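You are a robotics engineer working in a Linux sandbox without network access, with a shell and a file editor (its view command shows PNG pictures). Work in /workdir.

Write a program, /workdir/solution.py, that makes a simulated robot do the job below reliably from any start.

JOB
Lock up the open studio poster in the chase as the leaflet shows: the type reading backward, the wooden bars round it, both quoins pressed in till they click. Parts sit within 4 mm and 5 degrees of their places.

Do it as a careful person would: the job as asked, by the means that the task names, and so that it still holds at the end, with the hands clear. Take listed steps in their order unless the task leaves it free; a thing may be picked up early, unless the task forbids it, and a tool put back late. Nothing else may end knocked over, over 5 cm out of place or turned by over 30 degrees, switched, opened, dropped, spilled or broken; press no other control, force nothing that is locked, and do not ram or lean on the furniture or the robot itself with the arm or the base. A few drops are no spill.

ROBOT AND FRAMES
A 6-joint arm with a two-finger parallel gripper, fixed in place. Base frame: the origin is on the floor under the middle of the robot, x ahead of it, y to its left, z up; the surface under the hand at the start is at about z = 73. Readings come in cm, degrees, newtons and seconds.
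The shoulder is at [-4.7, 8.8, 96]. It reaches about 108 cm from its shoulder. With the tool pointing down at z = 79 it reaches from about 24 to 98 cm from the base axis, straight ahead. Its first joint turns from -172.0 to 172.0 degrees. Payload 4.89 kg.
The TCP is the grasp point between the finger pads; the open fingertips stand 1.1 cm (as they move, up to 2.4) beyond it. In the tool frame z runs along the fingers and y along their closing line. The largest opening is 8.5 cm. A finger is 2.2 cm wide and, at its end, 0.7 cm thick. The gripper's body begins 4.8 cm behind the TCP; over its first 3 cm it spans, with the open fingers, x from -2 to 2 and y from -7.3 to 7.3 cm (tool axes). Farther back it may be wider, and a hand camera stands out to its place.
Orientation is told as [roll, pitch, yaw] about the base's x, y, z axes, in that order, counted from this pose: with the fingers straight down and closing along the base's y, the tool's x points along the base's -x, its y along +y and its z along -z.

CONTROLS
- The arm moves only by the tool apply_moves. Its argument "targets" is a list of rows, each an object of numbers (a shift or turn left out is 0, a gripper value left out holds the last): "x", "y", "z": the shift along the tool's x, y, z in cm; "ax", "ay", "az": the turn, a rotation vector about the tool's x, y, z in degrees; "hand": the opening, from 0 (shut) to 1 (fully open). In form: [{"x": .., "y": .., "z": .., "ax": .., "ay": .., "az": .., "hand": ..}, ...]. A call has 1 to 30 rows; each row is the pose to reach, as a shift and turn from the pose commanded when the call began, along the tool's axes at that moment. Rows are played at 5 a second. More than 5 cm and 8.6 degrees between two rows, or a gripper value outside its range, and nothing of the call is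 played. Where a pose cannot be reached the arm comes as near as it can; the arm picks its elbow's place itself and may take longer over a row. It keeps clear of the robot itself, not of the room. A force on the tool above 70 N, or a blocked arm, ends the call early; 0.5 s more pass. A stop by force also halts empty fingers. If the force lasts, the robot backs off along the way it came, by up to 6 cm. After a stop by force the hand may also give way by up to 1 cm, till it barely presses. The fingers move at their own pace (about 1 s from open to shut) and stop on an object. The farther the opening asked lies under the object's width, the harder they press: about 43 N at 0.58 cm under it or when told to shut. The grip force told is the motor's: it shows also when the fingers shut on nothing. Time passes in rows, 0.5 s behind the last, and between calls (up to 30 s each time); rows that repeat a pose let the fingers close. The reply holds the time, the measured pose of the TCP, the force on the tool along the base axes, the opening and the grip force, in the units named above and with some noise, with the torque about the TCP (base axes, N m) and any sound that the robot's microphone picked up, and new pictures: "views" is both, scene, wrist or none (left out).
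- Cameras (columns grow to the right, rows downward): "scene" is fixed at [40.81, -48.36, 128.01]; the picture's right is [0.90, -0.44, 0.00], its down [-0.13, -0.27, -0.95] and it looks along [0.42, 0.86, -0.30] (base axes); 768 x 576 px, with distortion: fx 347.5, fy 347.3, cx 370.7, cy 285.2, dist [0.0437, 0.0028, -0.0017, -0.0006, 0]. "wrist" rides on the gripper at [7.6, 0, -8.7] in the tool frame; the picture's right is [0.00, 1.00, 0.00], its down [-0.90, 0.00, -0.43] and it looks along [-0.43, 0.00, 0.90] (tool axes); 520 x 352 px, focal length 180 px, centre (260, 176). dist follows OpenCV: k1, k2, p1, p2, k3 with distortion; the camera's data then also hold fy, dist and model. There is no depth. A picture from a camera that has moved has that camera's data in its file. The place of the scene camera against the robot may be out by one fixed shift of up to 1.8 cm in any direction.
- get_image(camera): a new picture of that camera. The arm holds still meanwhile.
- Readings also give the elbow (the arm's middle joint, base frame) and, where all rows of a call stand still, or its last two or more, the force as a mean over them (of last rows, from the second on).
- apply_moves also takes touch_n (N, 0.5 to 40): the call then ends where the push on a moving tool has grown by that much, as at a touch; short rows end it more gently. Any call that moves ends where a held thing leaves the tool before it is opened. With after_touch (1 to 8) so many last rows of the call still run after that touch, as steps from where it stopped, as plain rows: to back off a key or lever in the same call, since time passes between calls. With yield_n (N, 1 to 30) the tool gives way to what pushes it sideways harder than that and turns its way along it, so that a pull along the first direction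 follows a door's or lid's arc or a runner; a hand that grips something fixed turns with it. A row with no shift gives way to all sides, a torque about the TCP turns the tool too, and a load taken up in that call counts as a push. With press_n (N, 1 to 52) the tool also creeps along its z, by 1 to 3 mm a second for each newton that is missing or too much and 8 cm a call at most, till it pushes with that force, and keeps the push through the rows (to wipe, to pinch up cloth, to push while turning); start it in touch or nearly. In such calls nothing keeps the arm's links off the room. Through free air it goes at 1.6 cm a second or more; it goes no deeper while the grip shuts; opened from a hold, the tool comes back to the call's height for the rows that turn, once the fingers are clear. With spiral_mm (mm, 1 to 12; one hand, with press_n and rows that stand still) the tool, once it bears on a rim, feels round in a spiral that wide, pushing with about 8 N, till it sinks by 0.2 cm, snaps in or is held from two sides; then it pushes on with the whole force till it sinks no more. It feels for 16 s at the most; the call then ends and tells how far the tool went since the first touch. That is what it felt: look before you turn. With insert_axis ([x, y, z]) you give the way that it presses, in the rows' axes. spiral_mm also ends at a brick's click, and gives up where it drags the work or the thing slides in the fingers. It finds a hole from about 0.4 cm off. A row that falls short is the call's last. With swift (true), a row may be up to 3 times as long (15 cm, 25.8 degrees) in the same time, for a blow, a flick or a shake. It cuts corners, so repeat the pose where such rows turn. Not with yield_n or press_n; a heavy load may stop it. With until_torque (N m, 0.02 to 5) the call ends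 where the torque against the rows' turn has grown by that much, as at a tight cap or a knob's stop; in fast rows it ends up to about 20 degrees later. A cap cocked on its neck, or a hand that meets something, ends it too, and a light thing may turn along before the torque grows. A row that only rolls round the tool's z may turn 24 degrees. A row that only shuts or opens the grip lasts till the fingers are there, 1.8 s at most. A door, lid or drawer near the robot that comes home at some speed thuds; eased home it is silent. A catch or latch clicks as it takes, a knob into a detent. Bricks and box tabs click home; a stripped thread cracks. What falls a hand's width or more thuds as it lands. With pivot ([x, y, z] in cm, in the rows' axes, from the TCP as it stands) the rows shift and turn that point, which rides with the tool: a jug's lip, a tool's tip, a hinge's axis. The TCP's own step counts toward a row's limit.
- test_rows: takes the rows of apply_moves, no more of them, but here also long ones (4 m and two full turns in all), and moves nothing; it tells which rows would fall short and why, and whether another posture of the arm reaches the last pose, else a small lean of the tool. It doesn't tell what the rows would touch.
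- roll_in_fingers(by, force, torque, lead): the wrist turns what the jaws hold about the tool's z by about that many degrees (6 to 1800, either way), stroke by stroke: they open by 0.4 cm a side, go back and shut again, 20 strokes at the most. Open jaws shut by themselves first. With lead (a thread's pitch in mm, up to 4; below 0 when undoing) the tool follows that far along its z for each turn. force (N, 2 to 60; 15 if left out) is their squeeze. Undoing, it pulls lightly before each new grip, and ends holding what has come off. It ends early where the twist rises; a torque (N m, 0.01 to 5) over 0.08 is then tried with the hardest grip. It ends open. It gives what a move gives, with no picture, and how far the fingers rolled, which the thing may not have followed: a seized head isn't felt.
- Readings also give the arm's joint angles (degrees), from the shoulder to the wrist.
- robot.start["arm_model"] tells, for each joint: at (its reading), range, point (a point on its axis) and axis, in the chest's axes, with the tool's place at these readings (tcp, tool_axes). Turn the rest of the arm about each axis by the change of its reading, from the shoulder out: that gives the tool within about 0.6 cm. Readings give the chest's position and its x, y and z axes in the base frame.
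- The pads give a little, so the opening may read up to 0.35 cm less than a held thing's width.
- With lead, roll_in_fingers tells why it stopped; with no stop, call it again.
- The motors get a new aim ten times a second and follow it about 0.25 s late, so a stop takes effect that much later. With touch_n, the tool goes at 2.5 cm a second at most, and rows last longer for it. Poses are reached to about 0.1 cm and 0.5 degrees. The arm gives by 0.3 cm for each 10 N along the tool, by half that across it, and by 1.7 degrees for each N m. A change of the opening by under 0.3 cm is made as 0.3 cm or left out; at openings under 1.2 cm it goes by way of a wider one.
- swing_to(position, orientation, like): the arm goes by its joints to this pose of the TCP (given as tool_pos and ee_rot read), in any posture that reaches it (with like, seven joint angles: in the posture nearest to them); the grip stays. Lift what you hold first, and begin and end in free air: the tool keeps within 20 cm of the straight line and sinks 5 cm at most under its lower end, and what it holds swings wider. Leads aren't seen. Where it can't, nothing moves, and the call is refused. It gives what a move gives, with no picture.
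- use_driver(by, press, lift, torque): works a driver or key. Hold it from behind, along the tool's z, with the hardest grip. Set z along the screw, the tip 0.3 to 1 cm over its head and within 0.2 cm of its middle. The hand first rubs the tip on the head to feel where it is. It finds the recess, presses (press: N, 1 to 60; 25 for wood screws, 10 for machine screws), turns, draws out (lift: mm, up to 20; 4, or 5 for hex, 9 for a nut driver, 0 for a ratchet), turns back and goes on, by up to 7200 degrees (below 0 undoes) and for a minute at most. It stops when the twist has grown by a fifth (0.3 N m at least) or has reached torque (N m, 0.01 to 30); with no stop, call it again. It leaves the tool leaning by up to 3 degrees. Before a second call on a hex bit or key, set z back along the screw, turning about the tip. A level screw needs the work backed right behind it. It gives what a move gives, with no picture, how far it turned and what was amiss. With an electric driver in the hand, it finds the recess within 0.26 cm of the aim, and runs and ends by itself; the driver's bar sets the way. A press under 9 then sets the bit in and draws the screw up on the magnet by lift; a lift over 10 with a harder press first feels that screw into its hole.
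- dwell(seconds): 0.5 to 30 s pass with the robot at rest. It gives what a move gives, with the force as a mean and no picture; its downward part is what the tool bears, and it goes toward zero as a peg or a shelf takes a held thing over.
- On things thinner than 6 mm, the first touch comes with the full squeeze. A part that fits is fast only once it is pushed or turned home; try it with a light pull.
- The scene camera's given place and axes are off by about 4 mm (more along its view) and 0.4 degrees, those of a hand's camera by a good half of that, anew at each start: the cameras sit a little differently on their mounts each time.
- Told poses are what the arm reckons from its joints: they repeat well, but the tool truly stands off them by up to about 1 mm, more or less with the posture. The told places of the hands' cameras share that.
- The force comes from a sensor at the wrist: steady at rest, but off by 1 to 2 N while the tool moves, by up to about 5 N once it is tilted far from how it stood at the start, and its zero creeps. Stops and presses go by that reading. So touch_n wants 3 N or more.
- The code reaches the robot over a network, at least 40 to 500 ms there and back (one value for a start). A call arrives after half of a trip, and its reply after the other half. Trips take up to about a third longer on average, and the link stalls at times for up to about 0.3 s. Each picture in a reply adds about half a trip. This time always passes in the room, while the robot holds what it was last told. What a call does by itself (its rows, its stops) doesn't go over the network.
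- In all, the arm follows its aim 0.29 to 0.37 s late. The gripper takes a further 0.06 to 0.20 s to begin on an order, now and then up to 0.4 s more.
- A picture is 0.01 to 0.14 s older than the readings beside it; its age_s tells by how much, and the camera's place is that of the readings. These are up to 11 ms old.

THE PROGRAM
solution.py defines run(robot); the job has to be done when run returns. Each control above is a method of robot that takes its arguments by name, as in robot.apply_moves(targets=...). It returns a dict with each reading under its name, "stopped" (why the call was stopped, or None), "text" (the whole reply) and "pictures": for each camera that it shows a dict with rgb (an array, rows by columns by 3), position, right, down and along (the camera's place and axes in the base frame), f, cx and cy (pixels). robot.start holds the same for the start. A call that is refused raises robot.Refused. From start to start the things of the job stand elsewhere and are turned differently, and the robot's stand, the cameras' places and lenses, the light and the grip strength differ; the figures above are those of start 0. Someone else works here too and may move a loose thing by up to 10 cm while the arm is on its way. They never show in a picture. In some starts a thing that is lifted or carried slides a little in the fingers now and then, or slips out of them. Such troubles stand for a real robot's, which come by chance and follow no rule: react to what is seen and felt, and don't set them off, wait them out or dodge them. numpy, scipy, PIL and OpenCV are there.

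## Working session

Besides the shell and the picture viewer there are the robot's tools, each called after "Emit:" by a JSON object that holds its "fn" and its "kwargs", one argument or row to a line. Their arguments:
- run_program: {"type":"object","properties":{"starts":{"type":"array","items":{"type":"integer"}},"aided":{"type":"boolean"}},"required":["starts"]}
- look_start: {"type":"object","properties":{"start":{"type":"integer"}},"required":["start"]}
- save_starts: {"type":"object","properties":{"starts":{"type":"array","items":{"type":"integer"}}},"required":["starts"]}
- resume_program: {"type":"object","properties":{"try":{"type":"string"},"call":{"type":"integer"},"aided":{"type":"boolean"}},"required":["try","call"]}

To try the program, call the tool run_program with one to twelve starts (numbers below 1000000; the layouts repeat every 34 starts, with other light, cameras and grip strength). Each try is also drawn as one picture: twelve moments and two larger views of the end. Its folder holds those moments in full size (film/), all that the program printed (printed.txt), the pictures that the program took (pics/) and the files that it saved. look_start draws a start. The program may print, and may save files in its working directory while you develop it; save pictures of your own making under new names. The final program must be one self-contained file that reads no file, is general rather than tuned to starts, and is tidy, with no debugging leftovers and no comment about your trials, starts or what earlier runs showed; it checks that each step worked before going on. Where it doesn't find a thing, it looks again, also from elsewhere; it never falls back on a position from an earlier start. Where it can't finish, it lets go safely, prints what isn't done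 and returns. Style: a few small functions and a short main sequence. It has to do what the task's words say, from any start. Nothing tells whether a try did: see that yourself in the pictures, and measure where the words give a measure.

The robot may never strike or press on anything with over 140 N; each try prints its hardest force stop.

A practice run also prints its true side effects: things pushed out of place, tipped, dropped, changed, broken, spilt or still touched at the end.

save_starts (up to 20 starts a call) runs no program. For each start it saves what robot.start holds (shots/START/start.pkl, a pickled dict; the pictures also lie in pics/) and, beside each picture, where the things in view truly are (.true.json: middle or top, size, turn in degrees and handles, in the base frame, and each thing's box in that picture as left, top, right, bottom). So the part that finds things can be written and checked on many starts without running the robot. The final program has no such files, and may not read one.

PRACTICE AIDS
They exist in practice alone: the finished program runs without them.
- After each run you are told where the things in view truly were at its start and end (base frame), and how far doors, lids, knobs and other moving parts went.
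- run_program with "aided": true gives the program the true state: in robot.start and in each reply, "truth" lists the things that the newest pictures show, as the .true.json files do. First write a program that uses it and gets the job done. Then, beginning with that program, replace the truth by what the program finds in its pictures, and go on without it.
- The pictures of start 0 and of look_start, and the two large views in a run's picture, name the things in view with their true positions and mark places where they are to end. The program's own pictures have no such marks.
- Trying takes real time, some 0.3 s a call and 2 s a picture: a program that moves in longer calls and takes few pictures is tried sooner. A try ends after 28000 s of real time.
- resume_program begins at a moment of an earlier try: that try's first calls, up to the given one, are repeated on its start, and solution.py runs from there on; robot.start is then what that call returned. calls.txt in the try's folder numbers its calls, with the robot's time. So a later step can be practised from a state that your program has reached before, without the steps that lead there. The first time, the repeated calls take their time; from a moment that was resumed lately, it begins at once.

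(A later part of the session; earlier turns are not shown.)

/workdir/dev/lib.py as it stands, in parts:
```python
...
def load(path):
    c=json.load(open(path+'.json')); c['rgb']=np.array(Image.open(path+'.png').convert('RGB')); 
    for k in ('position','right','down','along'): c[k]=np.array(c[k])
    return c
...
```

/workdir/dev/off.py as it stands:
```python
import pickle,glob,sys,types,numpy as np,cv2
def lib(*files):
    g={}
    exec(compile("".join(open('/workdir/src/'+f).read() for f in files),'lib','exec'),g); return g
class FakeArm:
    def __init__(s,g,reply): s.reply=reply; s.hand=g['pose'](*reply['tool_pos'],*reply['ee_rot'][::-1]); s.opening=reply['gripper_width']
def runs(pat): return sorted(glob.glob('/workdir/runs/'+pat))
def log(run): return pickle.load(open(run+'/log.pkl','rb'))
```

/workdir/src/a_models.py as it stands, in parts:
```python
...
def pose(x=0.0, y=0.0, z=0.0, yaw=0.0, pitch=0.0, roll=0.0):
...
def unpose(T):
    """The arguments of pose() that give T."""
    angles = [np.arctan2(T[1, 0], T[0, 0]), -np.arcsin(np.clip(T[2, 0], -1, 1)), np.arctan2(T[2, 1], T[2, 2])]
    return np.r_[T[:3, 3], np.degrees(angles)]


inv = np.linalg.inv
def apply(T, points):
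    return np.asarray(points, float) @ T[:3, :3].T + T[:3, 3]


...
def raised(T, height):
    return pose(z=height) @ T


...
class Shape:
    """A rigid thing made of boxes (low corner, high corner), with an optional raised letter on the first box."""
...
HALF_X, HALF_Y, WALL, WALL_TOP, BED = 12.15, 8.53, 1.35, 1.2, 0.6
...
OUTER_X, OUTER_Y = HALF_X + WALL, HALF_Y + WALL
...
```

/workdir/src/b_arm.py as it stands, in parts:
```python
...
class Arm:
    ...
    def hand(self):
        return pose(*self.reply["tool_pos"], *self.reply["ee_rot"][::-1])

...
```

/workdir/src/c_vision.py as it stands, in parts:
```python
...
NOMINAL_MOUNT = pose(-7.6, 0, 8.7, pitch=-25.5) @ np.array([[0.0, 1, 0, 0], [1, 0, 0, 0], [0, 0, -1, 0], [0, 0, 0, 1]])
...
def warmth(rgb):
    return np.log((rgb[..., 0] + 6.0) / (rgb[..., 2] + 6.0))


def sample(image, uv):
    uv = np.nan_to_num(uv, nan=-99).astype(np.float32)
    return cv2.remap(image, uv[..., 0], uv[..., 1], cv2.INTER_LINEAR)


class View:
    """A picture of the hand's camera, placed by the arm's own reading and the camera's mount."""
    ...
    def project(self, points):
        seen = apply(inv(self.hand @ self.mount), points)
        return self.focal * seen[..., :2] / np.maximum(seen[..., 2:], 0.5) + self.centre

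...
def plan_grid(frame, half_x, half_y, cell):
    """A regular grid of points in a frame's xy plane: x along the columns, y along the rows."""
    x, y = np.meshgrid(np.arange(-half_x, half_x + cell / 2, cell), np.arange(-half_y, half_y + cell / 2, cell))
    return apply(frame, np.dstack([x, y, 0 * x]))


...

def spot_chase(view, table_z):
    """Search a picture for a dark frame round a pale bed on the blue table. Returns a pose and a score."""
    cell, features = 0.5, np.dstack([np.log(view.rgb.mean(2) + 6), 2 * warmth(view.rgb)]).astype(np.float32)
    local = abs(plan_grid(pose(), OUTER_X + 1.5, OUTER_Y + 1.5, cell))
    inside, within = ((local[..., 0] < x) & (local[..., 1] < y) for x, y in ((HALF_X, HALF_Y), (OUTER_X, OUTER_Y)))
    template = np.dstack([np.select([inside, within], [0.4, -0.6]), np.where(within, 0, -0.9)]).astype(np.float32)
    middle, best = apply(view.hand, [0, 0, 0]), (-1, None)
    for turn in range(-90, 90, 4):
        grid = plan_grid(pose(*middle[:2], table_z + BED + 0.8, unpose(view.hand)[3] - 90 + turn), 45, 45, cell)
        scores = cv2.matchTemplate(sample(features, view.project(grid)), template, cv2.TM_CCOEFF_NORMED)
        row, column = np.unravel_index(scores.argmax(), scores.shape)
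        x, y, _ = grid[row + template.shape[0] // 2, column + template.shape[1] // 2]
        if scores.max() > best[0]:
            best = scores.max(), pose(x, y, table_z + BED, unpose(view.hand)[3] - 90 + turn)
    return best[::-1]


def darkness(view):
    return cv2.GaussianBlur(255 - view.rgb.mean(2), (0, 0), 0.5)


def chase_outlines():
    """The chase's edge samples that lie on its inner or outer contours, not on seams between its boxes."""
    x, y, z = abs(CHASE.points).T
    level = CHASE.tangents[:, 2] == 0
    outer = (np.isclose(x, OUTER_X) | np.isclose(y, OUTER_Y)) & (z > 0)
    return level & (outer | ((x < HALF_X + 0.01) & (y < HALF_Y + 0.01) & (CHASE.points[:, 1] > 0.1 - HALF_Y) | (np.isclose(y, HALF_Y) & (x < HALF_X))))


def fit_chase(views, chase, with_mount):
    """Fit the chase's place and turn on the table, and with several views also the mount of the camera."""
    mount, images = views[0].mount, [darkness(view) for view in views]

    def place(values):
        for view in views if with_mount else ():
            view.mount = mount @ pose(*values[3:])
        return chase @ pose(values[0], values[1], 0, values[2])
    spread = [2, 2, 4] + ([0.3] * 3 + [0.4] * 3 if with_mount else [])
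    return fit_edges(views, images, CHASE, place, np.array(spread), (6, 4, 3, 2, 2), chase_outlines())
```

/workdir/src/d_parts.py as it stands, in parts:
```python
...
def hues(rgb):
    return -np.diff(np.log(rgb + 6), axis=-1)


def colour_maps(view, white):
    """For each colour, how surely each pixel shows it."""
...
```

View /tmp/m.png

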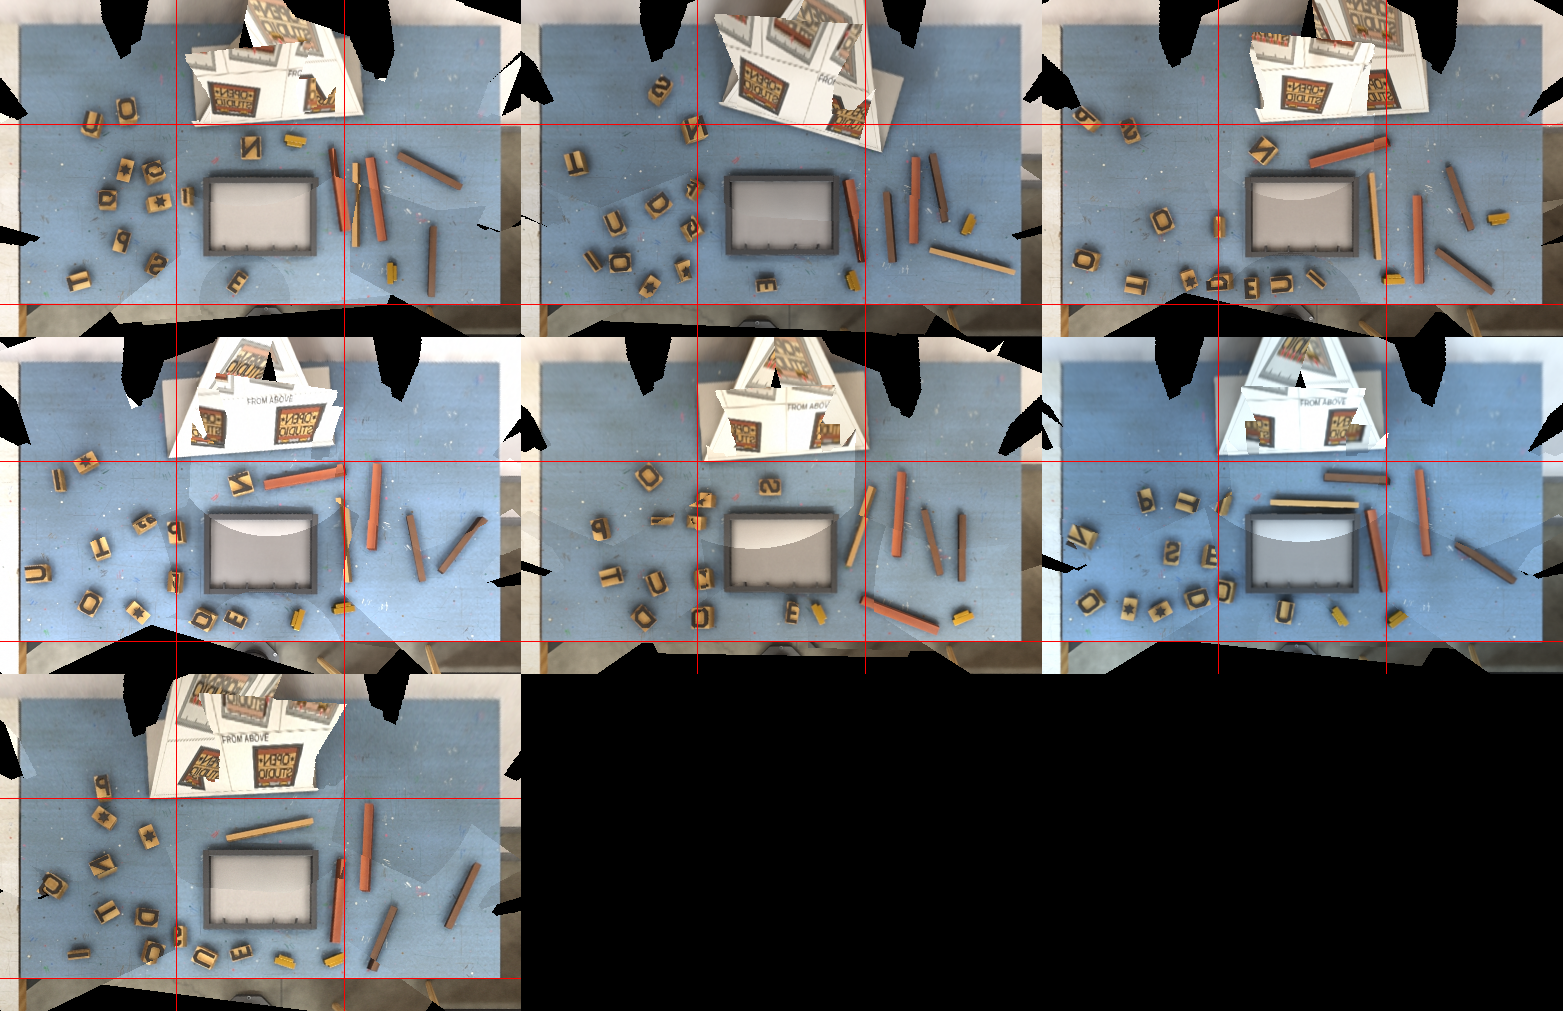

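```bash
cd /workdir; python - <<'E'
s=open('src/c_vision.py').read()
a=s.index("def spot_chase"); b=s.index("def darkness")
s=s[:a]+'''def best_match(view, features, template, frame, turns):
    """Search the level of a frame, round its origin, for a template with cells of 0.5 cm. Returns a pose and a score."""
    matches = []
    for turn in turns:
        grid = plan_grid(frame @ pose(yaw=turn), 45, 45, 0.5)
        scores = cv2.matchTemplate(sample(features.astype(np.float32), view.project(grid)), template.astype(np.float32),
                                   cv2.TM_CCOEFF_NORMED)
        row, column = np.unravel_index(scores.argmax(), scores.shape)
        middle = grid[row + template.shape[0] // 2, column + template.shape[1] // 2]
        matches.append((pose(*middle, unpose(frame)[3] + turn), scores.max()))
    return max(matches, key=lambda match: match[1])


def spot_chase(view):
    """Search a picture for a dark frame round a pale bed on the blue table."""
    local = abs(plan_grid(pose(), OUTER_X + 1.5, OUTER_Y + 1.5, 0.5))
    inside, within = ((local[..., 0] < x) & (local[..., 1] < y) for x, y in ((HALF_X, HALF_Y), (OUTER_X, OUTER_Y)))
    template = np.dstack([np.select([inside, within], [0.4, -0.6]), np.where(within, 0, -0.9)])
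    features = np.dstack([np.log(view.rgb.mean(2) + 6), 2 * warmth(view.rgb)])
    frame = pose(*view.hand[:2, 3], TABLE_Z + BED + 0.8, unpose(view.hand)[3] - 90)
    chase, score = best_match(view, features, template, frame, range(-88, 90, 4))
    return raised(chase, -0.8), score


def spot_leaflet(view, maps, chase):
    """Search a picture for the foot of the leaflet, a long white edge on the blue table behind the chase."""
    x, y, _ = plan_grid(pose(), LEAFLET.size[0] / 2 + 3, 2, 0.5).transpose(2, 0, 1)
    template = np.sign(y) * (abs(x) < LEAFLET.size[0] / 2) - 2.0 * (abs(x) > LEAFLET.size[0] / 2) * (y > 0)
    paper = maps["grey"] * (view.rgb.mean(2) > np.median(view.rgb.mean(2)[maps["table"] > 0.9]))
    return best_match(view, paper - maps["table"], template, chase @ pose(y=50, z=-BED), range(-40, 41, 2))


'''+s[b:]
a=s.index("def chase_outlines"); b=s.index("def fit_chase")
open('src/c_vision.py','w').write(s)
s=open('src/a_models.py').read()
s+='''LEAFLET = Shape("leaflet", "grey", [((-21, 0, 0), (21, 20, 33))])
LEAFLET_LEAN, TABLE_Z = 29, 73.0
'''
open('src/a_models.py','w').write(s)
E
cd dev; cat > leaf.py <<'E'
from off import *
globals().update(lib('a_models.py','b_arm.py','c_vision.py','d_parts.py')); G=globals()
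from PIL import Image
ims=[]
for run in runs('008_*'):
    L=log(run); chase,mount=pickle.load(open(run+'/cal.pkl','rb'))
    R=[o for n,k,o in L[1:] if 'wrist' in o.get('pictures',{})]
    vs=[View(FakeArm(G,o),mount) for o in R]
    white=np.median(hues(sample(vs[1].rgb,vs[1].project(plan_grid(chase,8,5,1)))).reshape(-1,2),0)
    for v in (vs[0],vs[-4]):
        T,s=spot_leaflet(v,colour_maps(v,white),chase); print(run[-7:],unpose(inv(chase)@T)[[0,1,3]].round(1),round(s,2))
        im=v.rgb.astype(np.uint8).copy()
        cv2.polylines(im,[v.project(apply(T@pose(roll=-29),[(-21,0,33),(-21,0,0),(21,0,0),(21,0,33)])).astype(np.int32)],True,(255,0,0)); ims.append(cv2.resize(im,None,fx=.75,fy=.75))
    for v in vs[1:7]: v.mount=NOMINAL_MOUNT
    c,sh=fit_chase(vs[1:7],chase,True); print('   chase',unpose(c).round(2),round(sh,2),unpose(inv(NOMINAL_MOUNT)@vs[1].mount).round(2))
ims+=[0*ims[0]]*2
Image.fromarray(np.vstack([np.hstack(ims[i:i+4]) for i in (0,4,8,12)])).save('/tmp/m.png')
E
python leaf.py
```

```text
_start1 [37.6 34.3 38. ] 0.96
_start1 [ 5.8 23.8  4. ] 0.8
   chase [ 46.33  52.72  73.62 -44.7   -0.     0.  ] 0.76 [ 0.06  0.21  0.41 -0.29  0.13 -0.35]
start11 [38.8 28.1 36. ] 1.0
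start11 [  5.8  21.3 -16. ] 0.81
   chase [ 60.44  45.59  73.56 -44.84  -0.     0.  ] 0.76 [-0.18  0.06 -0.12 -0.12  0.04 -0.32]
start16 [ 2.3 24.1  4. ] 0.76
start16 [10.8 24.7  4. ] 0.77
   chase [ 53.44  38.55  73.61 -45.01  -0.     0.  ] 0.72 [-0.11 -0.4  -0.05  0.04  0.23  0.13]
start18 [37.3 32.6 36. ] 0.96
start18 [-4.3 25.1  4. ] 0.8
   chase [  42.08  -49.87   73.59 -135.03   -0.      0.  ] 0.76 [-0.14 -0.11 -0.01  0.01  0.07  0.03]
_start3 [40.2 30.9 40. ] 1.0
_start3 [ 0.3 24.   4. ] 0.79
   chase [ 49.86  49.14  73.57 -44.99  -0.     0.  ] 0.72 [ 0.05 -0.04 -0.26  0.11 -0.37 -0.01]
_start5 [40.5 34.4 40. ] 1.0
_start5 [-0.6 25.   2. ] 0.75
   chase [ 53.42  45.61  73.6  -44.78  -0.     0.  ] 0.67 [-0.13  0.26  0.29 -0.37 -0.02  0.03]
_start9 [-34.1  29.4 -32. ] 1.0
_start9 [-8.1 23.7  2. ] 0.82
   chase [ 60.42  45.57  73.61 -44.9   -0.     0.  ] 0.78 [ 0.17  0.2  -0.09 -0.05  0.02 -0.1 ]
```

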